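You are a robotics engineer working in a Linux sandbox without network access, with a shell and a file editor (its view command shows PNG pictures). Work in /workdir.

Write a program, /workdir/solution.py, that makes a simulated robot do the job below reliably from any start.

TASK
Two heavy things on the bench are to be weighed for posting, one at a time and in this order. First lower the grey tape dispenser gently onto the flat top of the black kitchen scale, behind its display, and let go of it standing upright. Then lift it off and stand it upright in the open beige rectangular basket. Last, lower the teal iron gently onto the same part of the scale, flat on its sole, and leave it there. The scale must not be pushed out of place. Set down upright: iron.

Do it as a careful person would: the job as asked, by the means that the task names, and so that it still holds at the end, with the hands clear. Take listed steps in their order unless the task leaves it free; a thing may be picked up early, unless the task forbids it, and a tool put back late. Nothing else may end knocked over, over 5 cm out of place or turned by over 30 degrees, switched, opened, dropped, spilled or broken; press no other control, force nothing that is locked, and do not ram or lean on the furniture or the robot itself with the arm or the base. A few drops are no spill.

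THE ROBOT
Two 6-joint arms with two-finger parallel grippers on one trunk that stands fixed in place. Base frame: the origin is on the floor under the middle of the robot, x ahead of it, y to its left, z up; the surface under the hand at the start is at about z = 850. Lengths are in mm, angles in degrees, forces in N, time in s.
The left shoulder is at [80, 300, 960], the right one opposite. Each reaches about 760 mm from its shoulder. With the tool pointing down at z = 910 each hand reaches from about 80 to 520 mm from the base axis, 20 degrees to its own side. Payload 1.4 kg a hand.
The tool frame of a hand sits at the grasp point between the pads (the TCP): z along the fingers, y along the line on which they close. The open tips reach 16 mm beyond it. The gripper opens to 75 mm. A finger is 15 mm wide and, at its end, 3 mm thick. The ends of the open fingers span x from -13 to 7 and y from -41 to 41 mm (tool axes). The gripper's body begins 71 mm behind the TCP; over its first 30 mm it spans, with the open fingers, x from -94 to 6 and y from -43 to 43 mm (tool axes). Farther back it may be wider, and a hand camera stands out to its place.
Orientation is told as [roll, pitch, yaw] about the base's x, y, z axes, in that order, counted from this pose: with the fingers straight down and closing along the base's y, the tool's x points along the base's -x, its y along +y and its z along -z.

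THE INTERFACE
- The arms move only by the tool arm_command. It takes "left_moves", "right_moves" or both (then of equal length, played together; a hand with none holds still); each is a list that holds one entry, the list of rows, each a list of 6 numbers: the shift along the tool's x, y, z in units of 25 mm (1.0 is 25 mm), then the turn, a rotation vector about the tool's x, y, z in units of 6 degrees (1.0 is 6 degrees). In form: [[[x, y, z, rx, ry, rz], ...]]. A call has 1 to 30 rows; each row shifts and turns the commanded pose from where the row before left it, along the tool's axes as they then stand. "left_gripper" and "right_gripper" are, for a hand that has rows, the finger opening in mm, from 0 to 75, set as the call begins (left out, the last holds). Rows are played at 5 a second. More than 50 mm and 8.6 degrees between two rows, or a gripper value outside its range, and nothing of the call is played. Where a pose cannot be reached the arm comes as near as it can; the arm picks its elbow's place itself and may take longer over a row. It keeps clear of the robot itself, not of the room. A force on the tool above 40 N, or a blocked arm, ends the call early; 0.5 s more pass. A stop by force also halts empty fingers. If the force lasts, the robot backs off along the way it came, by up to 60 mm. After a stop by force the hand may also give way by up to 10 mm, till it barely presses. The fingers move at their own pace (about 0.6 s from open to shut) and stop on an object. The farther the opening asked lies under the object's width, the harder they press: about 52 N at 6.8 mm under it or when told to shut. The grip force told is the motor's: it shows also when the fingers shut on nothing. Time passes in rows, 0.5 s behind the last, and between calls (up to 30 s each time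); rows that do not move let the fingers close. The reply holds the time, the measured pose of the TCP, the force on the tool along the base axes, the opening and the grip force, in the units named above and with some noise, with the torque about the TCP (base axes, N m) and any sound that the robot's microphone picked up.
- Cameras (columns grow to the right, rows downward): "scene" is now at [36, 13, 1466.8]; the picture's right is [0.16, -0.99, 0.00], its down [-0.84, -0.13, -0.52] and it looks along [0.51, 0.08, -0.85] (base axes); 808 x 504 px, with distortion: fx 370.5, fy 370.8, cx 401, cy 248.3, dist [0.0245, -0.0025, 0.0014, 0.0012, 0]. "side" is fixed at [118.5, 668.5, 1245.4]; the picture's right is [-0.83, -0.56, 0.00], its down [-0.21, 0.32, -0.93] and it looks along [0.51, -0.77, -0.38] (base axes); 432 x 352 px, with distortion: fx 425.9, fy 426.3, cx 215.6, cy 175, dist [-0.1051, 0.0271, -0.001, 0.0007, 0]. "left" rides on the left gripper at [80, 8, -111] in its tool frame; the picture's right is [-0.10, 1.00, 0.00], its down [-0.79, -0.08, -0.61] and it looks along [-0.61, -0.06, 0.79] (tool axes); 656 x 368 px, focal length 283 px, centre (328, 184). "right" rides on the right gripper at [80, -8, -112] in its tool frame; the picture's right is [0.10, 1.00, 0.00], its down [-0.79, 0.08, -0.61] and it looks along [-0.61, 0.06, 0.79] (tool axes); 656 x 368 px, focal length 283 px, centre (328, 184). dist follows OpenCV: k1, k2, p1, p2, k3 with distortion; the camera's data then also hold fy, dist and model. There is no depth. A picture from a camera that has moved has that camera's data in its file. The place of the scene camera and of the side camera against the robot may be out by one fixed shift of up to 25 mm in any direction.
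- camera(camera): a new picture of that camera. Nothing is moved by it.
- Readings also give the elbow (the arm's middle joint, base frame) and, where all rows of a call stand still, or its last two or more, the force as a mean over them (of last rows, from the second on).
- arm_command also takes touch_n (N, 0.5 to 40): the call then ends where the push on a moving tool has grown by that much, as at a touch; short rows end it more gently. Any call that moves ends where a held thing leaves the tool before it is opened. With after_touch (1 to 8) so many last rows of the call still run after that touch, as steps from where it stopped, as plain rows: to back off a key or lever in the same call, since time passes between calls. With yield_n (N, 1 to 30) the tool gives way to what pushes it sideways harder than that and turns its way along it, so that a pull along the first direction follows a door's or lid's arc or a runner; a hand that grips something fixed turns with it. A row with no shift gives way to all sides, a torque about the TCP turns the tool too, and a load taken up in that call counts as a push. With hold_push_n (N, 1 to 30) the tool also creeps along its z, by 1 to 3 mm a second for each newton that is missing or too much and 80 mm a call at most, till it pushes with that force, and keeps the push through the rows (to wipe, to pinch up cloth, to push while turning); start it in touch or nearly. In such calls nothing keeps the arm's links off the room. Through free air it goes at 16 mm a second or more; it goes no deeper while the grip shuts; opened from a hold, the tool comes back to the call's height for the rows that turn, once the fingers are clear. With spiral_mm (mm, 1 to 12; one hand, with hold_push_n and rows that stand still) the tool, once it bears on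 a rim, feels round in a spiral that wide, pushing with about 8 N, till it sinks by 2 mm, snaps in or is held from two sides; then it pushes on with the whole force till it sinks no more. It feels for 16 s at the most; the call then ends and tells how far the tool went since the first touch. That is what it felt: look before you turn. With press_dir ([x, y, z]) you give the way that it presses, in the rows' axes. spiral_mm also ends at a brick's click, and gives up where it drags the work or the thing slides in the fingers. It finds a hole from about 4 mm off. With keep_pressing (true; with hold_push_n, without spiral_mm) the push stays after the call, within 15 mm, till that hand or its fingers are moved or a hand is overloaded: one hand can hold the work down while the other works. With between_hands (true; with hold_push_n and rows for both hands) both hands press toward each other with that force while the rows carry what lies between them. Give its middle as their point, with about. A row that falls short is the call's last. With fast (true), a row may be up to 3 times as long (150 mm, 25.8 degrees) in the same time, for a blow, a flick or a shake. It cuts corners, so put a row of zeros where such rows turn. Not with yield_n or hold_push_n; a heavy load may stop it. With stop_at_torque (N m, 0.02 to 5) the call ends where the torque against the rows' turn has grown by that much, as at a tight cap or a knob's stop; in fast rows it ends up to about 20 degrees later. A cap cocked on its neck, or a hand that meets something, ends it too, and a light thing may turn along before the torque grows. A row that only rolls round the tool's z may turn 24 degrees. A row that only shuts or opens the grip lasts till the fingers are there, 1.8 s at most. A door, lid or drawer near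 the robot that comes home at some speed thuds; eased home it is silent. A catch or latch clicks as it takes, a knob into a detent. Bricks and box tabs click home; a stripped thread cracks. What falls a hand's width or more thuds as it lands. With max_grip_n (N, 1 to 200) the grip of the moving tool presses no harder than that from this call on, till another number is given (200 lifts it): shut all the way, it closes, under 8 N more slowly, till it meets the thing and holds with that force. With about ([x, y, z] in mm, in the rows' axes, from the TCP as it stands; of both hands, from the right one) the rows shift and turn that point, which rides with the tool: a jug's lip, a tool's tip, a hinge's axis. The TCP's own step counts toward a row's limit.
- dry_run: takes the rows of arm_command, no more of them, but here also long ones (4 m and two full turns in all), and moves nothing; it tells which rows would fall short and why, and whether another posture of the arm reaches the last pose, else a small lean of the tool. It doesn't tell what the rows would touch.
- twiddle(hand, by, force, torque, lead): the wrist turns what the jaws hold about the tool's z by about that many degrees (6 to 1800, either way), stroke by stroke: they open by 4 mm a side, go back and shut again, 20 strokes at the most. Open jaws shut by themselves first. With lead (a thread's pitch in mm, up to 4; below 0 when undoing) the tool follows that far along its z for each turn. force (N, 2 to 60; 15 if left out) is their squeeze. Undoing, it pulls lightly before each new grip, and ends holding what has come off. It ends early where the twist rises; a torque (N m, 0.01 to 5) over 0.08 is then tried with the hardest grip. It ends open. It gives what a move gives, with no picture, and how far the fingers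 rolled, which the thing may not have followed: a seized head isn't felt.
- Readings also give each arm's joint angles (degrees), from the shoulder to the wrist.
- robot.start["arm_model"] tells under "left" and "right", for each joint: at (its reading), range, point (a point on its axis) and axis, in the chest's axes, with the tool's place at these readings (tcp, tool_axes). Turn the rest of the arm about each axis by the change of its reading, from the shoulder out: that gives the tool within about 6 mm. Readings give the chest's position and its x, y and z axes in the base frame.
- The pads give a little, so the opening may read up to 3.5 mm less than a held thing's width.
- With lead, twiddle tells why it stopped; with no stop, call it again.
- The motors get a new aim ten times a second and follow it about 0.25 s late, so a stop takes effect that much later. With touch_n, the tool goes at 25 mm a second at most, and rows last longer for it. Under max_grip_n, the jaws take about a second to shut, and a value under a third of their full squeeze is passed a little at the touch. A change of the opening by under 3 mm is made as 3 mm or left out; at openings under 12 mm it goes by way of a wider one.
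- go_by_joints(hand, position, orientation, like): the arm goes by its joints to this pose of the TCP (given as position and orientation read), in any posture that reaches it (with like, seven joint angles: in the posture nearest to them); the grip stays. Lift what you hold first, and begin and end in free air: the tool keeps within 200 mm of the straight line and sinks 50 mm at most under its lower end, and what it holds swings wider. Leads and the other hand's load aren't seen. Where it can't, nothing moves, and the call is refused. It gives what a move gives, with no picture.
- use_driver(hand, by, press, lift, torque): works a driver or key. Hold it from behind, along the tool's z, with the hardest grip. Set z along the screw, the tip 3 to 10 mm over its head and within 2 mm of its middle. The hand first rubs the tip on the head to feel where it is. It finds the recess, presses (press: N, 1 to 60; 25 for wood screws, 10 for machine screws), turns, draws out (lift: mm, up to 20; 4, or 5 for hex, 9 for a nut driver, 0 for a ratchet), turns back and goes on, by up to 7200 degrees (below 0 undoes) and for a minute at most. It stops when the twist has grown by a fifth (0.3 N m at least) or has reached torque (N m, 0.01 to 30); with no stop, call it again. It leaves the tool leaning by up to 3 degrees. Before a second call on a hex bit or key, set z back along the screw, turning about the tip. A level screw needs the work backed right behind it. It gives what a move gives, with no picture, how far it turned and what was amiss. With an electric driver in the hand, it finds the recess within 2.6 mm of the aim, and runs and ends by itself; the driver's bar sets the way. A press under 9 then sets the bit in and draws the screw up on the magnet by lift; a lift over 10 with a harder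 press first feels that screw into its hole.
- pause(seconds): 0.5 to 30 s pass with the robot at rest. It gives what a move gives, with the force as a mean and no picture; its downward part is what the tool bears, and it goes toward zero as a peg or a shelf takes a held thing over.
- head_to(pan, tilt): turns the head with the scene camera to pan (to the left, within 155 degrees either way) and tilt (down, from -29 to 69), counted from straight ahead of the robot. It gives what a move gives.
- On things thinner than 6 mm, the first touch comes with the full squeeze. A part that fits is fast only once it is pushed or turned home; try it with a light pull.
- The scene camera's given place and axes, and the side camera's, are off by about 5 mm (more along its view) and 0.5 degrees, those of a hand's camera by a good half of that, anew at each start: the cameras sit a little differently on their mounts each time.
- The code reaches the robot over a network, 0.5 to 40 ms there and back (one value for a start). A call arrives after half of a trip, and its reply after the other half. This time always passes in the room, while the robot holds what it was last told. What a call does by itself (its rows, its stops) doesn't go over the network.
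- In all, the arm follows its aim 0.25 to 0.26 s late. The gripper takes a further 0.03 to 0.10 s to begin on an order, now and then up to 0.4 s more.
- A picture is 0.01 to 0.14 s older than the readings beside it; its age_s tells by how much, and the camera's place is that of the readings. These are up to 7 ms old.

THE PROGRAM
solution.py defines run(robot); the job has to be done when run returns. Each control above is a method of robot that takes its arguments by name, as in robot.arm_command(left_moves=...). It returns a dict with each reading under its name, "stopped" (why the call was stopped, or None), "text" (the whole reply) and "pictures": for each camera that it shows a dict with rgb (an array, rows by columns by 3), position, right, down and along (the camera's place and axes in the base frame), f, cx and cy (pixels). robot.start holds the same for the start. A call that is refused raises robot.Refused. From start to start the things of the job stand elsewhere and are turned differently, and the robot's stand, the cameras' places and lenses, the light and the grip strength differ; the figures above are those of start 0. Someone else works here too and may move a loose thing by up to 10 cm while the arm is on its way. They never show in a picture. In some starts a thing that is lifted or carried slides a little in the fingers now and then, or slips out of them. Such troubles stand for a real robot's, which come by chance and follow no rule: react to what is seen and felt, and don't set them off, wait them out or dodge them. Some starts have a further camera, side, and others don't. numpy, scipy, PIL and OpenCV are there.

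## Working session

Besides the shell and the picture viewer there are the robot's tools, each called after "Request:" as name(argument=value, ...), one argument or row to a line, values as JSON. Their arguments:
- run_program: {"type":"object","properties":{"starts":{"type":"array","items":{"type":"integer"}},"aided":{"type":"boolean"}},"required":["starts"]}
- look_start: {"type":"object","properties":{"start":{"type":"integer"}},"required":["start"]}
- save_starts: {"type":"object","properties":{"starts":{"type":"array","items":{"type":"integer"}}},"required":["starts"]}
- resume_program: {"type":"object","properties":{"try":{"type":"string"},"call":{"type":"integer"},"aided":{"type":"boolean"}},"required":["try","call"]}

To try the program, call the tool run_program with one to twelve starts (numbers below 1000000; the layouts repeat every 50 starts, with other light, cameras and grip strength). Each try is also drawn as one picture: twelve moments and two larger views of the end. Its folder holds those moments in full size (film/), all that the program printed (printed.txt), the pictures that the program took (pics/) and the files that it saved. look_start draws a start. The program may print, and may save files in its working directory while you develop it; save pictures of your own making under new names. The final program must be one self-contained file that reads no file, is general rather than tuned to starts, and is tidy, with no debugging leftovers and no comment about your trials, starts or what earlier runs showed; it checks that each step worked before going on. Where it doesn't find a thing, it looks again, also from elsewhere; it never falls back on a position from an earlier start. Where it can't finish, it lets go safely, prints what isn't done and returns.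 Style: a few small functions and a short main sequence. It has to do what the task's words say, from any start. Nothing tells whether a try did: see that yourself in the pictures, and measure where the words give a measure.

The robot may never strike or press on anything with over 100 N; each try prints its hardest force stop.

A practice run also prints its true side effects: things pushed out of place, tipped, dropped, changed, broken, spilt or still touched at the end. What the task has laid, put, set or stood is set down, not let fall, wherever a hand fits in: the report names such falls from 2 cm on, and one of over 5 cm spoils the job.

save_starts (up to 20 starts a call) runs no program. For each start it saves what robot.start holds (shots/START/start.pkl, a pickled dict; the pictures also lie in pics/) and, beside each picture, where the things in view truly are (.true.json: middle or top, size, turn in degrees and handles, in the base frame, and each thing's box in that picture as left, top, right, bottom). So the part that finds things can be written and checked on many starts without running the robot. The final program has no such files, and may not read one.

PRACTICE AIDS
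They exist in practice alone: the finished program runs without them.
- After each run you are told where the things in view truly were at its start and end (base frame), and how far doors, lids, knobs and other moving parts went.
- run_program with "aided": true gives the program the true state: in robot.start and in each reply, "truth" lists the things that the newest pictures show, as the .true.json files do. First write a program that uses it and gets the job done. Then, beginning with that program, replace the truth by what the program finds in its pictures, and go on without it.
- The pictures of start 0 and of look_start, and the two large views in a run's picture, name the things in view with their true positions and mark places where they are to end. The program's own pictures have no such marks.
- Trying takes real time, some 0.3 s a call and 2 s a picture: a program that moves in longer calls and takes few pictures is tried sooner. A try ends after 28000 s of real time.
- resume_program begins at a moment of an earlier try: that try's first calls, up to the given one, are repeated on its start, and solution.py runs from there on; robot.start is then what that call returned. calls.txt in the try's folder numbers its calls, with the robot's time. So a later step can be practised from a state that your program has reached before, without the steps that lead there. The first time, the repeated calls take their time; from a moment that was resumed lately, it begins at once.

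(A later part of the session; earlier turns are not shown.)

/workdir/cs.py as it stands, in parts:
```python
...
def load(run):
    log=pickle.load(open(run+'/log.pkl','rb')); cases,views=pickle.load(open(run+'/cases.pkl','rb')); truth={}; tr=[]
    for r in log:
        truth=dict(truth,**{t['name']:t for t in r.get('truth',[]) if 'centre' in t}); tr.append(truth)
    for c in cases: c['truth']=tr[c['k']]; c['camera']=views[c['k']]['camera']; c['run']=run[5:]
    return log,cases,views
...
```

Request:
run_program(
  starts=[40,41,42,43,44,45,46,47,48,49],
)

```text
start 40: the program ran to its end; ended at 348 s after 199 calls; force stops 0; side effects: none; picture: runs/055_start40/film.png
truly, at the start (base frame, mm): tape dispenser middle [379.0, 109.0, 886.0], turned -58.0 degrees; kitchen scale pan top [478.0, -100.0, 868.0], turned -90.0 degrees; scrap basket top [736.0, 13.0, 856.0], turned 86.0 degrees; iron middle [478.0, -417.0, 926.0], turned -5.0 degrees; felt square middle [442.0, 338.0, 851.0], its own corners [[350.0, 448.0, 851.0], [331.0, 252.0, 851.0], [528.0, 232.0, 852.0], [548.0, 428.0, 851.0]], 100% lying open; kitchen scale tare button middle [374.0, -155.0, 869.0], slid to -0.0 (shut 0.0, open 2.0); iron heat dial middle [493.0, -418.0, 929.0], turned to 0.0 degrees (shut 0.0, open 270.0); kitchen scale middle [460.0, -100.0, 859.0], turned -90.0 degrees; linen square middle [715.0, 336.0, 851.0], its own corners [[606.0, 433.0, 852.0], [615.0, 238.0, 851.0], [812.0, 246.0, 853.0], [803.0, 440.0, 853.0]], 100% lying open; tailors chalk drawer middle [536.0, -53.0, 688.0], slid to 0.0 (shut 0.0, open 382.0); drum carder crank middle [546.0, 620.0, 996.0], turned to 0.0 degrees (shut 0.0, open 360.0); drum carder drum middle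 [650.0, 620.0, 960.0], turned to 0.0 degrees (shut 0.0, open 360.0); scrap basket middle [736.0, 13.0, 885.0], turned 86.0 degrees
truly, at the end (base frame, mm): tape dispenser middle [738.0, 5.0, 892.0], turned -136.0 degrees; kitchen scale pan top [478.0, -100.0, 868.0], turned -90.0 degrees; scrap basket top [736.0, 13.0, 856.0], turned 86.0 degrees; iron middle [483.0, -94.0, 944.0], turned 85.0 degrees; drum carder crank middle [546.0, 620.0, 996.0], turned to 0.0 degrees (shut 0.0, open 360.0); felt square middle [442.0, 338.0, 851.0], its own corners [[350.0, 448.0, 851.0], [331.0, 252.0, 851.0], [528.0, 232.0, 852.0], [548.0, 428.0, 851.0]], 100% lying open; foil board middle [170.0, -750.0, 852.0], turned -180.0 degrees; drum carder drum middle [650.0, 620.0, 960.0], turned to 0.0 degrees (shut 0.0, open 360.0); kitchen scale tare button middle [374.0, -155.0, 869.0], slid to -0.0 (shut 0.0, open 2.0); wool feed board middle [470.0, 820.0, 862.0], turned -90.0 degrees
truly, parts that move: kitchen scale tare button slides from 0 (shut) to 2 (open) mm: -0 at the start, -0 to -0 on the way, -0 at the end; iron heat dial turns from 0 (shut) to 270 (open) degrees: 0 at the start, 0 to 0 on the way, 0 at the end; tailors chalk drawer slides from 0 (shut) to 382 (open) mm: 0 at the start, 0 to 0 on the way, 0 at the end; drum carder crank turns from 0 (shut) to 360 (open) degrees: 0 at the start, 0 to 0 on the way, 0 at the end; drum carder drum turns from 0 (shut) to 360 (open) degrees: 0 at the start, 0 to 0 on the way, 0 at the end; embossing mill crank turns from 0 (shut) to 1080 (open) degrees: 0 at the start, 0 to 0 on the way, 0 at the end; big beads drawer slides from 0 (shut) to 382 (open) mm: 0 at the start, 0 to 0 on the way, 0 at the end
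Trouble: the dispenser is not where it was.

start 41: the program ran to its end; ended at 287 s after 158 calls; force stops 0; side effects: none; picture: runs/055_start41/film.png
truly, at the start (base frame, mm): tape dispenser middle [377.0, 122.0, 886.0], turned 10.0 degrees; kitchen scale pan top [478.0, -150.0, 868.0], turned -90.0 degrees; scrap basket top [723.0, 20.0, 856.0], turned 53.0 degrees; iron middle [420.0, -450.0, 926.0], turned -75.0 degrees; felt square middle [442.0, 288.0, 851.0], its own corners [[350.0, 398.0, 851.0], [331.0, 202.0, 851.0], [528.0, 182.0, 852.0], [548.0, 378.0, 851.0]], 100% lying open; kitchen scale tare button middle [374.0, -205.0, 869.0], slid to -0.0 (shut 0.0, open 2.0); iron heat dial middle [424.0, -464.0, 929.0], turned to 0.0 degrees (shut 0.0, open 270.0); kitchen scale middle [460.0, -150.0, 859.0], turned -90.0 degrees; linen square middle [715.0, 286.0, 851.0], its own corners [[606.0, 383.0, 852.0], [615.0, 188.0, 851.0], [812.0, 196.0, 853.0], [803.0, 390.0, 853.0]], 100% lying open; drum carder crank middle [546.0, 570.0, 996.0], turned to 0.0 degrees (shut 0.0, open 360.0); tailors chalk drawer middle [536.0, -103.0, 688.0], slid to 0.0 (shut 0.0, open 382.0); drum carder drum middle [650.0, 570.0, 960.0], turned to 0.0 degrees (shut 0.0, open 360.0); scrap basket middle [723.0, 20.0, 885.0], turned 53.0 degrees
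truly, at the end (base frame, mm): tape dispenser middle [723.0, 13.0, 892.0], turned -133.0 degrees; kitchen scale pan top [478.0, -150.0, 868.0], turned -90.0 degrees; scrap basket top [723.0, 20.0, 856.0], turned 53.0 degrees; iron middle [481.0, -149.0, 944.0], turned -80.0 degrees; drum carder crank middle [546.0, 570.0, 996.0], turned to 0.0 degrees (shut 0.0, open 360.0); foil board middle [170.0, -800.0, 852.0], turned -180.0 degrees; felt square middle [442.0, 288.0, 851.0], its own corners [[350.0, 398.0, 851.0], [331.0, 202.0, 851.0], [528.0, 182.0, 852.0], [548.0, 378.0, 851.0]], 100% lying open; kitchen scale tare button middle [374.0, -205.0, 869.0], slid to -0.0 (shut 0.0, open 2.0); wool feed board middle [470.0, 770.0, 862.0], turned -90.0 degrees; drum carder drum middle [650.0, 570.0, 960.0], turned to 0.0 degrees (shut 0.0, open 360.0); iron heat dial middle [483.0, -164.0, 947.0], turned to 0.0 degrees (shut 0.0, open 270.0)
truly, parts that move: kitchen scale tare button slides from 0 (shut) to 2 (open) mm: -0 at the start, -0 to -0 on the way, -0 at the end; iron heat dial turns from 0 (shut) to 270 (open) degrees: 0 at the start, 0 to 0 on the way, 0 at the end; drum carder crank turns from 0 (shut) to 360 (open) degrees: 0 at the start, 0 to 0 on the way, 0 at the end; tailors chalk drawer slides from 0 (shut) to 382 (open) mm: 0 at the start, 0 to 0 on the way, 0 at the end; drum carder drum turns from 0 (shut) to 360 (open) degrees: 0 at the start, 0 to 0 on the way, 0 at the end; big beads drawer slides from 0 (shut) to 382 (open) mm: 0 at the start, 0 to 0 on the way, 0 at the end; embossing mill crank turns from 0 (shut) to 1080 (open) degrees: 0 at the start, 0 to 0 on the way, 0 at the end
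Trouble: the held thing left the tool.
Trouble: the dispenser is not in the hand.

start 42: the program ran to its end; ended at 307 s after 192 calls; force stops 0; side effects: none; picture: runs/055_start42/film.png
truly, at the start (base frame, mm): tape dispenser middle [427.0, 185.0, 886.0], turned -53.0 degrees; kitchen scale pan top [478.0, 0.0, 868.0], turned -90.0 degrees; scrap basket top [723.0, 196.0, 856.0], turned 98.0 degrees; iron middle [426.0, -263.0, 926.0], turned -29.0 degrees; iron heat dial middle [439.0, -270.0, 929.0], turned to 0.0 degrees (shut 0.0, open 270.0); felt square middle [442.0, 438.0, 851.0], its own corners [[350.0, 548.0, 851.0], [331.0, 352.0, 851.0], [528.0, 332.0, 852.0], [548.0, 528.0, 851.0]], 100% lying open; foil board middle [170.0, -650.0, 852.0], turned -180.0 degrees; kitchen scale middle [460.0, 0.0, 859.0], turned -90.0 degrees; kitchen scale tare button middle [374.0, -55.0, 869.0], slid to -0.0 (shut 0.0, open 2.0); tailors chalk drawer middle [536.0, 47.0, 688.0], slid to 0.0 (shut 0.0, open 382.0); scrap basket middle [723.0, 196.0, 885.0], turned 98.0 degrees; linen square middle [715.0, 436.0, 851.0], its own corners [[606.0, 533.0, 852.0], [615.0, 338.0, 851.0], [812.0, 346.0, 853.0], [803.0, 540.0, 853.0]], 100% lying open
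truly, at the end (base frame, mm): tape dispenser middle [717.0, 216.0, 892.0], turned -172.0 degrees; kitchen scale pan top [478.0, 0.0, 868.0], turned -90.0 degrees; iron middle [480.0, 3.0, 944.0], turned 84.0 degrees; foil board middle [170.0, -650.0, 852.0], turned -180.0 degrees; felt square middle [442.0, 438.0, 851.0], its own corners [[350.0, 548.0, 851.0], [331.0, 352.0, 851.0], [528.0, 332.0, 852.0], [548.0, 528.0, 851.0]], 100% lying open; embossing mill crank middle [50.0, -733.0, 1001.0], turned to 0.0 degrees (shut 0.0, open 1080.0); drum carder crank middle [546.0, 720.0, 996.0], turned to 0.0 degrees (shut 0.0, open 360.0); embossing mill bed middle [150.0, -850.0, 885.0], slid to 0.0 (shut 0.0, open 200.0); foil board middle [-70.0, -650.0, 852.0], turned -180.0 degrees; embossing mill pattern roll middle [50.0, -850.0, 916.0], turned to 0.0 degrees (shut 0.0, open 360.0)
truly, parts that move: iron heat dial turns from 0 (shut) to 270 (open) degrees: 0 at the start, 0 to 0 on the way, 0 at the end; kitchen scale tare button slides from 0 (shut) to 2 (open) mm: -0 at the start, -0 to -0 on the way, -0 at the end; tailors chalk drawer slides from 0 (shut) to 382 (open) mm: 0 at the start, 0 to 0 on the way, 0 at the end; embossing mill crank turns from 0 (shut) to 1080 (open) degrees: 0 at the start, 0 to 0 on the way, 0 at the end; embossing mill bed slides from 0 (shut) to 200 (open) mm: 0 at the start, 0 to 0 on the way, 0 at the end; embossing mill pattern roll turns from 0 (shut) to 360 (open) degrees: 0 at the start, 0 to 0 on the way, 0 at the end; drum carder crank turns from 0 (shut) to 360 (open) degrees: 0 at the start, 0 to 0 on the way, 0 at the end; big beads drawer slides from 0 (shut) to 382 (open) mm: 0 at the start, 0 to 0 on the way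, 0 at the end

start 43: the program ran to its end; ended at 239 s after 149 calls; force stops 0; side effects: none; picture: runs/055_start43/film.png
truly, at the start (base frame, mm): tape dispenser middle [414.0, 265.0, 886.0], turned -146.0 degrees; kitchen scale pan top [478.0, 0.0, 868.0], turned -90.0 degrees; scrap basket top [706.0, 165.0, 856.0], turned -178.0 degrees; iron middle [588.0, -282.0, 926.0], turned 66.0 degrees; felt square middle [442.0, 438.0, 851.0], its own corners [[350.0, 548.0, 851.0], [331.0, 352.0, 851.0], [528.0, 332.0, 852.0], [548.0, 528.0, 851.0]], 100% lying open; iron heat dial middle [594.0, -268.0, 929.0], turned to 0.0 degrees (shut 0.0, open 270.0); kitchen scale tare button middle [374.0, -55.0, 869.0], slid to -0.0 (shut 0.0, open 2.0); kitchen scale middle [460.0, 0.0, 859.0], turned -90.0 degrees; tailors chalk drawer middle [536.0, 47.0, 688.0], slid to 0.0 (shut 0.0, open 382.0); foil board middle [170.0, -650.0, 852.0], turned -180.0 degrees; scrap basket middle [706.0, 165.0, 885.0], turned -178.0 degrees; linen square middle [715.0, 436.0, 851.0], its own corners [[606.0, 533.0, 852.0], [615.0, 338.0, 851.0], [812.0, 346.0, 853.0], [803.0, 540.0, 853.0]], 100% lying open
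truly, at the end (base frame, mm): tape dispenser middle [703.0, 164.0, 892.0], turned -178.0 degrees; kitchen scale pan top [478.0, 0.0, 868.0], turned -90.0 degrees; scrap basket top [706.0, 165.0, 856.0], turned -178.0 degrees; iron middle [479.0, 6.0, 944.0], turned 90.0 degrees; foil board middle [170.0, -650.0, 852.0], turned -180.0 degrees; embossing mill crank middle [50.0, -733.0, 1001.0], turned to 0.0 degrees (shut 0.0, open 1080.0); felt square middle [442.0, 438.0, 851.0], its own corners [[350.0, 548.0, 851.0], [331.0, 352.0, 851.0], [528.0, 332.0, 852.0], [548.0, 528.0, 851.0]], 100% lying open; drum carder crank middle [546.0, 720.0, 996.0], turned to 0.0 degrees (shut 0.0, open 360.0); embossing mill bed middle [150.0, -850.0, 885.0], slid to 0.0 (shut 0.0, open 200.0); foil board middle [-70.0, -650.0, 852.0], turned -180.0 degrees; embossing mill pattern roll middle [50.0, -850.0, 916.0], turned to 0.0 degrees (shut 0.0, open 360.0)
truly, parts that move: iron heat dial turns from 0 (shut) to 270 (open) degrees: 0 at the start, 0 to 0 on the way, 0 at the end; kitchen scale tare button slides from 0 (shut) to 2 (open) mm: -0 at the start, -0 to -0 on the way, -0 at the end; tailors chalk drawer slides from 0 (shut) to 382 (open) mm: 0 at the start, 0 to 0 on the way, 0 at the end; drum carder crank turns from 0 (shut) to 360 (open) degrees: 0 at the start, 0 to 0 on the way, 0 at the end; embossing mill crank turns from 0 (shut) to 1080 (open) degrees: 0 at the start, 0 to 0 on the way, 0 at the end; embossing mill bed slides from 0 (shut) to 200 (open) mm: 0 at the start, 0 to 0 on the way, 0 at the end; embossing mill pattern roll turns from 0 (shut) to 360 (open) degrees: 0 at the start, 0 to 0 on the way, 0 at the end; big beads drawer slides from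 0 (shut) to 382 (open) mm: 0 at the start, 0 to 0 on the way, 0 at the end

start 44: the program ran to its end; ended at 354 s after 194 calls; force stops 0; side effects: none; picture: runs/055_start44/film.png
truly, at the start (base frame, mm): tape dispenser middle [377.0, 226.0, 886.0], turned -165.0 degrees; kitchen scale pan top [478.0, 0.0, 868.0], turned -90.0 degrees; scrap basket top [706.0, 139.0, 856.0], turned 99.0 degrees; iron middle [537.0, -296.0, 926.0], turned -72.0 degrees; iron heat dial middle [542.0, -310.0, 929.0], turned to 0.0 degrees (shut 0.0, open 270.0); felt square middle [442.0, 438.0, 851.0], its own corners [[350.0, 548.0, 851.0], [331.0, 352.0, 851.0], [528.0, 332.0, 852.0], [548.0, 528.0, 851.0]], 100% lying open; kitchen scale tare button middle [374.0, -55.0, 869.0], slid to -0.0 (shut 0.0, open 2.0); kitchen scale middle [460.0, 0.0, 859.0], turned -90.0 degrees; tailors chalk drawer middle [536.0, 47.0, 688.0], slid to 0.0 (shut 0.0, open 382.0); foil board middle [170.0, -650.0, 852.0], turned -180.0 degrees; linen square middle [715.0, 436.0, 851.0], its own corners [[606.0, 533.0, 852.0], [615.0, 338.0, 851.0], [812.0, 346.0, 853.0], [803.0, 540.0, 853.0]], 100% lying open; scrap basket middle [706.0, 139.0, 885.0], turned 99.0 degrees
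truly, at the end (base frame, mm): tape dispenser middle [720.0, 141.0, 892.0], turned 123.0 degrees; kitchen scale pan top [478.0, 0.0, 868.0], turned -90.0 degrees; scrap basket top [706.0, 139.0, 856.0], turned 99.0 degrees; iron middle [474.0, 2.0, 944.0], turned -70.0 degrees; foil board middle [170.0, -650.0, 852.0], turned -180.0 degrees; embossing mill crank middle [50.0, -733.0, 1001.0], turned to 0.0 degrees (shut 0.0, open 1080.0); felt square middle [442.0, 438.0, 851.0], its own corners [[350.0, 548.0, 851.0], [331.0, 352.0, 851.0], [528.0, 332.0, 852.0], [548.0, 528.0, 851.0]], 100% lying open; embossing mill bed middle [150.0, -850.0, 885.0], slid to 0.0 (shut 0.0, open 200.0); foil board middle [-70.0, -650.0, 852.0], turned -180.0 degrees; embossing mill pattern roll middle [50.0, -850.0, 916.0], turned to 0.0 degrees (shut 0.0, open 360.0)
truly, parts that move: iron heat dial turns from 0 (shut) to 270 (open) degrees: 0 at the start, 0 to 0 on the way, 0 at the end; kitchen scale tare button slides from 0 (shut) to 2 (open) mm: -0 at the start, -0 to -0 on the way, -0 at the end; tailors chalk drawer slides from 0 (shut) to 382 (open) mm: 0 at the start, 0 to 0 on the way, 0 at the end; embossing mill crank turns from 0 (shut) to 1080 (open) degrees: 0 at the start, 0 to 0 on the way, 0 at the end; embossing mill bed slides from 0 (shut) to 200 (open) mm: 0 at the start, 0 to 0 on the way, 0 at the end; embossing mill pattern roll turns from 0 (shut) to 360 (open) degrees: 0 at the start, 0 to 0 on the way, 0 at the end; big beads drawer slides from 0 (shut) to 382 (open) mm: 0 at the start, 0 to 0 on the way, 0 at the end; drum carder drum turns from 0 (shut) to 360 (open) degrees: 0 at the start, 0 to 0 on the way, 0 at the end
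Trouble: the held thing left the tool.
Trouble: the dispenser is not in the hand.
Trouble: the held thing left the tool.
Trouble: the dispenser is not in the hand.
Trouble: the held thing left the tool.
Trouble: the iron is not in the hand.

start 45: the program ran to its end; ended at 241 s after 157 calls; force stops 0; side effects: none; picture: runs/055_start45/film.png
truly, at the start (base frame, mm): tape dispenser middle [432.0, 121.0, 886.0], turned 5.0 degrees; kitchen scale pan top [478.0, -50.0, 868.0], turned -90.0 degrees; scrap basket top [686.0, 131.0, 856.0], turned -2.0 degrees; iron middle [561.0, -352.0, 926.0], turned -42.0 degrees; felt square middle [442.0, 388.0, 851.0], its own corners [[350.0, 498.0, 851.0], [331.0, 302.0, 851.0], [528.0, 282.0, 852.0], [548.0, 478.0, 851.0]], 100% lying open; iron heat dial middle [572.0, -362.0, 929.0], turned to 0.0 degrees (shut 0.0, open 270.0); kitchen scale tare button middle [374.0, -105.0, 869.0], slid to -0.0 (shut 0.0, open 2.0); kitchen scale middle [460.0, -50.0, 859.0], turned -90.0 degrees; linen square middle [715.0, 386.0, 851.0], its own corners [[606.0, 483.0, 852.0], [615.0, 288.0, 851.0], [812.0, 296.0, 853.0], [803.0, 490.0, 853.0]], 100% lying open; scrap basket middle [686.0, 131.0, 885.0], turned -2.0 degrees; tailors chalk drawer middle [536.0, -3.0, 688.0], slid to 0.0 (shut 0.0, open 382.0); drum carder crank middle [546.0, 670.0, 996.0], turned to 0.0 degrees (shut 0.0, open 360.0)
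truly, at the end (base frame, mm): tape dispenser middle [676.0, 133.0, 892.0], turned -2.0 degrees; scrap basket top [686.0, 131.0, 856.0], turned -2.0 degrees; iron middle [479.0, -60.0, 944.0], turned 86.0 degrees; foil board middle [170.0, -700.0, 852.0], turned -180.0 degrees; felt square middle [442.0, 388.0, 851.0], its own corners [[350.0, 498.0, 851.0], [331.0, 302.0, 851.0], [528.0, 282.0, 852.0], [548.0, 478.0, 851.0]], 100% lying open; drum carder crank middle [546.0, 670.0, 996.0], turned to 0.0 degrees (shut 0.0, open 360.0); embossing mill crank middle [50.0, -783.0, 1001.0], turned to 0.0 degrees (shut 0.0, open 1080.0); foil board middle [-70.0, -700.0, 852.0], turned -180.0 degrees; drum carder drum middle [650.0, 670.0, 960.0], turned to 0.0 degrees (shut 0.0, open 360.0); embossing mill bed middle [150.0, -900.0, 885.0], slid to 0.0 (shut 0.0, open 200.0)
truly, parts that move: iron heat dial turns from 0 (shut) to 270 (open) degrees: 0 at the start, 0 to 0 on the way, 0 at the end; kitchen scale tare button slides from 0 (shut) to 2 (open) mm: -0 at the start, -0 to -0 on the way, -0 at the end; tailors chalk drawer slides from 0 (shut) to 382 (open) mm: 0 at the start, 0 to 0 on the way, 0 at the end; drum carder crank turns from 0 (shut) to 360 (open) degrees: 0 at the start, 0 to 0 on the way, 0 at the end; drum carder drum turns from 0 (shut) to 360 (open) degrees: 0 at the start, 0 to 0 on the way, 0 at the end; embossing mill crank turns from 0 (shut) to 1080 (open) degrees: 0 at the start, 0 to 0 on the way, 0 at the end; embossing mill bed slides from 0 (shut) to 200 (open) mm: 0 at the start, 0 to 0 on the way, 0 at the end; big beads drawer slides from 0 (shut) to 382 (open) mm: 0 at the start, 0 to 0 on the way, 0 at the end

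start 46: the program ran to its end; ended at 235 s after 159 calls; force stops 0; side effects: none; picture: runs/055_start46/film.png
truly, at the start (base frame, mm): tape dispenser middle [409.0, 231.0, 886.0], turned -110.0 degrees; kitchen scale pan top [478.0, 0.0, 868.0], turned -90.0 degrees; scrap basket top [753.0, 208.0, 856.0], turned 176.0 degrees; iron middle [524.0, -241.0, 926.0], turned 27.0 degrees; felt square middle [442.0, 438.0, 851.0], its own corners [[350.0, 548.0, 851.0], [331.0, 352.0, 851.0], [528.0, 332.0, 852.0], [548.0, 528.0, 851.0]], 100% lying open; iron heat dial middle [537.0, -234.0, 929.0], turned to 0.0 degrees (shut 0.0, open 270.0); kitchen scale tare button middle [374.0, -55.0, 869.0], slid to -0.0 (shut 0.0, open 2.0); kitchen scale middle [460.0, 0.0, 859.0], turned -90.0 degrees; foil board middle [170.0, -650.0, 852.0], turned -180.0 degrees; tailors chalk drawer middle [536.0, 47.0, 688.0], slid to 0.0 (shut 0.0, open 382.0); linen square middle [715.0, 436.0, 851.0], its own corners [[606.0, 533.0, 852.0], [615.0, 338.0, 851.0], [812.0, 346.0, 853.0], [803.0, 540.0, 853.0]], 100% lying open
truly, at the end (base frame, mm): tape dispenser middle [761.0, 215.0, 892.0], turned 176.0 degrees; kitchen scale pan top [478.0, 0.0, 868.0], turned -90.0 degrees; iron middle [479.0, -7.0, 944.0], turned 86.0 degrees; foil board middle [170.0, -650.0, 852.0], turned -180.0 degrees; embossing mill crank middle [50.0, -733.0, 1001.0], turned to 0.0 degrees (shut 0.0, open 1080.0); felt square middle [442.0, 438.0, 851.0], its own corners [[350.0, 548.0, 851.0], [331.0, 352.0, 851.0], [528.0, 332.0, 852.0], [548.0, 528.0, 851.0]], 100% lying open; embossing mill bed middle [150.0, -850.0, 885.0], slid to 0.0 (shut 0.0, open 200.0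); embossing mill pattern roll middle [50.0, -850.0, 916.0], turned to 0.0 degrees (shut 0.0, open 360.0)
truly, parts that move: iron heat dial turns from 0 (shut) to 270 (open) degrees: 0 at the start, 0 to 0 on the way, 0 at the end; kitchen scale tare button slides from 0 (shut) to 2 (open) mm: -0 at the start, -0 to -0 on the way, -0 at the end; tailors chalk drawer slides from 0 (shut) to 382 (open) mm: 0 at the start, 0 to 0 on the way, 0 at the end; drum carder crank turns from 0 (shut) to 360 (open) degrees: 0 at the start, 0 to 0 on the way, 0 at the end; embossing mill crank turns from 0 (shut) to 1080 (open) degrees: 0 at the start, 0 to 0 on the way, 0 at the end; embossing mill bed slides from 0 (shut) to 200 (open) mm: 0 at the start, 0 to 0 on the way, 0 at the end; embossing mill pattern roll turns from 0 (shut) to 360 (open) degrees: 0 at the start, 0 to 0 on the way, 0 at the end; big beads drawer slides from 0 (shut) to 382 (open) mm: 0 at the start, 0 to 0 on the way, 0 at the end

start 47: the program ran to its end; ended at 279 s after 151 calls; force stops 0; side effects: none; picture: runs/055_start47/film.png
truly, at the start (base frame, mm): tape dispenser middle [398.0, 38.0, 886.0], turned 167.0 degrees; kitchen scale pan top [478.0, -150.0, 868.0], turned -90.0 degrees; scrap basket top [665.0, 76.0, 856.0], turned 170.0 degrees; iron middle [426.0, -392.0, 926.0], turned -146.0 degrees; felt square middle [442.0, 288.0, 851.0], its own corners [[350.0, 398.0, 851.0], [331.0, 202.0, 851.0], [528.0, 182.0, 852.0], [548.0, 378.0, 851.0]], 100% lying open; kitchen scale tare button middle [374.0, -205.0, 869.0], slid to -0.0 (shut 0.0, open 2.0); iron heat dial middle [414.0, -400.0, 929.0], turned to 0.0 degrees (shut 0.0, open 270.0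); kitchen scale middle [460.0, -150.0, 859.0], turned -90.0 degrees; linen square middle [715.0, 286.0, 851.0], its own corners [[606.0, 383.0, 852.0], [615.0, 188.0, 851.0], [812.0, 196.0, 853.0], [803.0, 390.0, 853.0]], 100% lying open; drum carder crank middle [546.0, 570.0, 996.0], turned to 0.0 degrees (shut 0.0, open 360.0); scrap basket middle [665.0, 76.0, 885.0], turned 170.0 degrees; tailors chalk drawer middle [536.0, -103.0, 688.0], slid to 0.0 (shut 0.0, open 382.0); drum carder drum middle [650.0, 570.0, 960.0], turned to 0.0 degrees (shut 0.0, open 360.0)
truly, at the end (base frame, mm): tape dispenser middle [663.0, 75.0, 892.0], turned 170.0 degrees; iron middle [474.0, -159.0, 944.0], turned -95.0 degrees; drum carder crank middle [546.0, 570.0, 996.0], turned to 0.0 degrees (shut 0.0, open 360.0); foil board middle [170.0, -800.0, 852.0], turned -180.0 degrees; felt square middle [442.0, 288.0, 851.0], its own corners [[350.0, 398.0, 851.0], [331.0, 202.0, 851.0], [528.0, 182.0, 852.0], [548.0, 378.0, 851.0]], 100% lying open; kitchen scale tare button middle [374.0, -205.0, 869.0], slid to -0.0 (shut 0.0, open 2.0); drum carder drum middle [650.0, 570.0, 960.0], turned to 0.0 degrees (shut 0.0, open 360.0); iron heat dial middle [473.0, -174.0, 947.0], turned to 0.0 degrees (shut 0.0, open 270.0)
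truly, parts that move: kitchen scale tare button slides from 0 (shut) to 2 (open) mm: -0 at the start, -0 to -0 on the way, -0 at the end; iron heat dial turns from 0 (shut) to 270 (open) degrees: 0 at the start, 0 to 0 on the way, 0 at the end; drum carder crank turns from 0 (shut) to 360 (open) degrees: 0 at the start, 0 to 0 on the way, 0 at the end; tailors chalk drawer slides from 0 (shut) to 382 (open) mm: 0 at the start, 0 to 0 on the way, 0 at the end; drum carder drum turns from 0 (shut) to 360 (open) degrees: 0 at the start, 0 to 0 on the way, 0 at the end; big beads drawer slides from 0 (shut) to 382 (open) mm: 0 at the start, 0 to 0 on the way, 0 at the end; embossing mill crank turns from 0 (shut) to 1080 (open) degrees: 0 at the start, 0 to 0 on the way, 0 at the end
Trouble: the held thing left the tool.
Trouble: the dispenser is not in the hand.

start 48: the program ran to its end; ended at 331 s after 195 calls; force stops 0; side effects: none; picture: runs/055_start48/film.png
truly, at the start (base frame, mm): tape dispenser middle [407.0, 225.0, 886.0], turned 69.0 degrees; kitchen scale pan top [478.0, 0.0, 868.0], turned -90.0 degrees; scrap basket top [773.0, 146.0, 856.0], turned 113.0 degrees; iron middle [543.0, -295.0, 926.0], turned 39.0 degrees; felt square middle [442.0, 438.0, 851.0], its own corners [[350.0, 548.0, 851.0], [331.0, 352.0, 851.0], [528.0, 332.0, 852.0], [548.0, 528.0, 851.0]], 100% lying open; iron heat dial middle [555.0, -285.0, 929.0], turned to 0.0 degrees (shut 0.0, open 270.0); kitchen scale tare button middle [374.0, -55.0, 869.0], slid to -0.0 (shut 0.0, open 2.0); kitchen scale middle [460.0, 0.0, 859.0], turned -90.0 degrees; foil board middle [170.0, -650.0, 852.0], turned -180.0 degrees; tailors chalk drawer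 middle [536.0, 47.0, 688.0], slid to 0.0 (shut 0.0, open 382.0); linen square middle [715.0, 436.0, 851.0], its own corners [[606.0, 533.0, 852.0], [615.0, 338.0, 851.0], [812.0, 346.0, 853.0], [803.0, 540.0, 853.0]], 100% lying open
truly, at the end (base frame, mm): tape dispenser middle [781.0, 142.0, 892.0], turned 150.0 degrees; kitchen scale pan top [478.0, 0.0, 868.0], turned -90.0 degrees; scrap basket top [773.0, 146.0, 856.0], turned 113.0 degrees; iron middle [473.0, 9.0, 944.0], turned 79.0 degrees; foil board middle [170.0, -650.0, 852.0], turned -180.0 degrees; embossing mill crank middle [50.0, -733.0, 1001.0], turned to 0.0 degrees (shut 0.0, open 1080.0); felt square middle [442.0, 438.0, 851.0], its own corners [[350.0, 548.0, 851.0], [331.0, 352.0, 851.0], [528.0, 332.0, 852.0], [548.0, 528.0, 851.0]], 100% lying open; embossing mill bed middle [150.0, -850.0, 885.0], slid to 0.0 (shut 0.0, open 200.0); embossing mill pattern roll middle [50.0, -850.0, 916.0], turned to 0.0 degrees (shut 0.0, open 360.0)
truly, parts that move: iron heat dial turns from 0 (shut) to 270 (open) degrees: 0 at the start, 0 to 0 on the way, 0 at the end; kitchen scale tare button slides from 0 (shut) to 2 (open) mm: -0 at the start, -0 to -0 on the way, -0 at the end; tailors chalk drawer slides from 0 (shut) to 382 (open) mm: 0 at the start, 0 to 0 on the way, 0 at the end; embossing mill crank turns from 0 (shut) to 1080 (open) degrees: 0 at the start, 0 to 0 on the way, 0 at the end; embossing mill bed slides from 0 (shut) to 200 (open) mm: 0 at the start, 0 to 0 on the way, 0 at the end; big beads drawer slides from 0 (shut) to 382 (open) mm: 0 at the start, 0 to 0 on the way, 0 at the end; embossing mill pattern roll turns from 0 (shut) to 360 (open) degrees: 0 at the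 start, 0 to 0 on the way, 0 at the end; drum carder drum turns from 0 (shut) to 360 (open) degrees: 0 at the start, 0 to 0 on the way, 0 at the end
Trouble: the held thing left the tool.
Trouble: the dispenser is not in the hand.
Trouble: the held thing left the tool.
Trouble: the dispenser is not in the hand.

start 49: the program ran to its end; ended at 237 s after 156 calls; force stops 0; side effects: none; picture: runs/055_start49/film.png
truly, at the start (base frame, mm): tape dispenser middle [349.0, 164.0, 886.0], turned 162.0 degrees; kitchen scale pan top [478.0, -50.0, 868.0], turned -90.0 degrees; scrap basket top [755.0, 132.0, 856.0], turned 34.0 degrees; iron middle [478.0, -367.0, 926.0], turned -80.0 degrees; felt square middle [442.0, 388.0, 851.0], its own corners [[350.0, 498.0, 851.0], [331.0, 302.0, 851.0], [528.0, 282.0, 852.0], [548.0, 478.0, 851.0]], 100% lying open; kitchen scale tare button middle [374.0, -105.0, 869.0], slid to -0.0 (shut 0.0, open 2.0); kitchen scale middle [460.0, -50.0, 859.0], turned -90.0 degrees; linen square middle [715.0, 386.0, 851.0], its own corners [[606.0, 483.0, 852.0], [615.0, 288.0, 851.0], [812.0, 296.0, 853.0], [803.0, 490.0, 853.0]], 100% lying open; tailors chalk drawer middle [536.0, -3.0, 688.0], slid to 0.0 (shut 0.0, open 382.0); scrap basket middle [755.0, 132.0, 885.0], turned 34.0 degrees; drum carder crank middle [546.0, 670.0, 996.0], turned to 0.0 degrees (shut 0.0, open 360.0); foil board middle [170.0, -700.0, 852.0], turned -180.0 degrees
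truly, at the end (base frame, mm): tape dispenser middle [752.0, 126.0, 892.0], turned -165.0 degrees; kitchen scale pan top [478.0, -50.0, 868.0], turned -90.0 degrees; scrap basket top [755.0, 132.0, 856.0], turned 34.0 degrees; iron middle [483.0, -44.0, 944.0], turned -81.0 degrees; foil board middle [170.0, -700.0, 852.0], turned -180.0 degrees; felt square middle [442.0, 388.0, 851.0], its own corners [[350.0, 498.0, 851.0], [331.0, 302.0, 851.0], [528.0, 282.0, 852.0], [548.0, 478.0, 851.0]], 100% lying open; drum carder crank middle [546.0, 670.0, 996.0], turned to 0.0 degrees (shut 0.0, open 360.0); foil board middle [-70.0, -700.0, 852.0], turned -180.0 degrees; drum carder drum middle [650.0, 670.0, 960.0], turned to 0.0 degrees (shut 0.0, open 360.0); embossing mill bed middle [150.0, -900.0, 885.0], slid to 0.0 (shut 0.0, open 200.0)
truly, parts that move: kitchen scale tare button slides from 0 (shut) to 2 (open) mm: -0 at the start, -0 to -0 on the way, -0 at the end; tailors chalk drawer slides from 0 (shut) to 382 (open) mm: 0 at the start, 0 to 0 on the way, 0 at the end; drum carder crank turns from 0 (shut) to 360 (open) degrees: 0 at the start, 0 to 0 on the way, 0 at the end; drum carder drum turns from 0 (shut) to 360 (open) degrees: 0 at the start, 0 to 0 on the way, 0 at the end; embossing mill bed slides from 0 (shut) to 200 (open) mm: 0 at the start, 0 to 0 on the way, 0 at the end; iron heat dial turns from 0 (shut) to 270 (open) degrees: 0 at the start, 0 to 0 on the way, 0 at the end; big beads drawer slides from 0 (shut) to 382 (open) mm: 0 at the start, 0 to 0 on the way, 0 at the end; embossing mill crank turns from 0 (shut) to 1080 (open) degrees: 0 at the start, 0 to 0 on the way, 0 at the end
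```

```bash
cd /workdir && cat > d2.py <<'E'
import sys, json, glob, cv2, numpy as np
rows=[]
for run in sys.argv[2:]:
    fs=sorted(glob.glob(run+'/pics/*_scene.png'))[1:]
    ims=[]
    for f in fs:
        d=json.load(open(f[:-4]+'.json')); im=cv2.imread(f)
        p=np.array([560,30,870])-d['position']; z=p@d['along']; u=d['cx']+d['f']*(p@d['right'])/z; v=d['cy']+d['f']*(p@d['down'])/z
        k=d['f']/z*1.0
        c=cv2.getRectSubPix(im,(int(640*k),int(440*k)),(float(u),float(v)+10)); c=cv2.resize(c,(220,152),interpolation=cv2.INTER_AREA)
        cv2.putText(c,run[-2:]+' '+f.split('/')[-1][:3],(2,12),0,.45,(0,0,255),1); ims.append(c)
    ims=ims[:8]+[np.zeros_like(ims[0])]*(8-len(ims)); rows.append(np.hstack(ims)); print(run,len(fs))
cv2.imwrite(sys.argv[1],np.vstack(rows))
E
python d2.py tmp/m.png runs/055_start4[0-4]; python d2.py tmp/m2.png runs/055_start4[5-9]
```

```text
runs/055_start40 7
runs/055_start41 6
runs/055_start42 6
runs/055_start43 5
runs/055_start44 8
runs/055_start45 6
runs/055_start46 5
runs/055_start47 6
runs/055_start48 7
runs/055_start49 5
```

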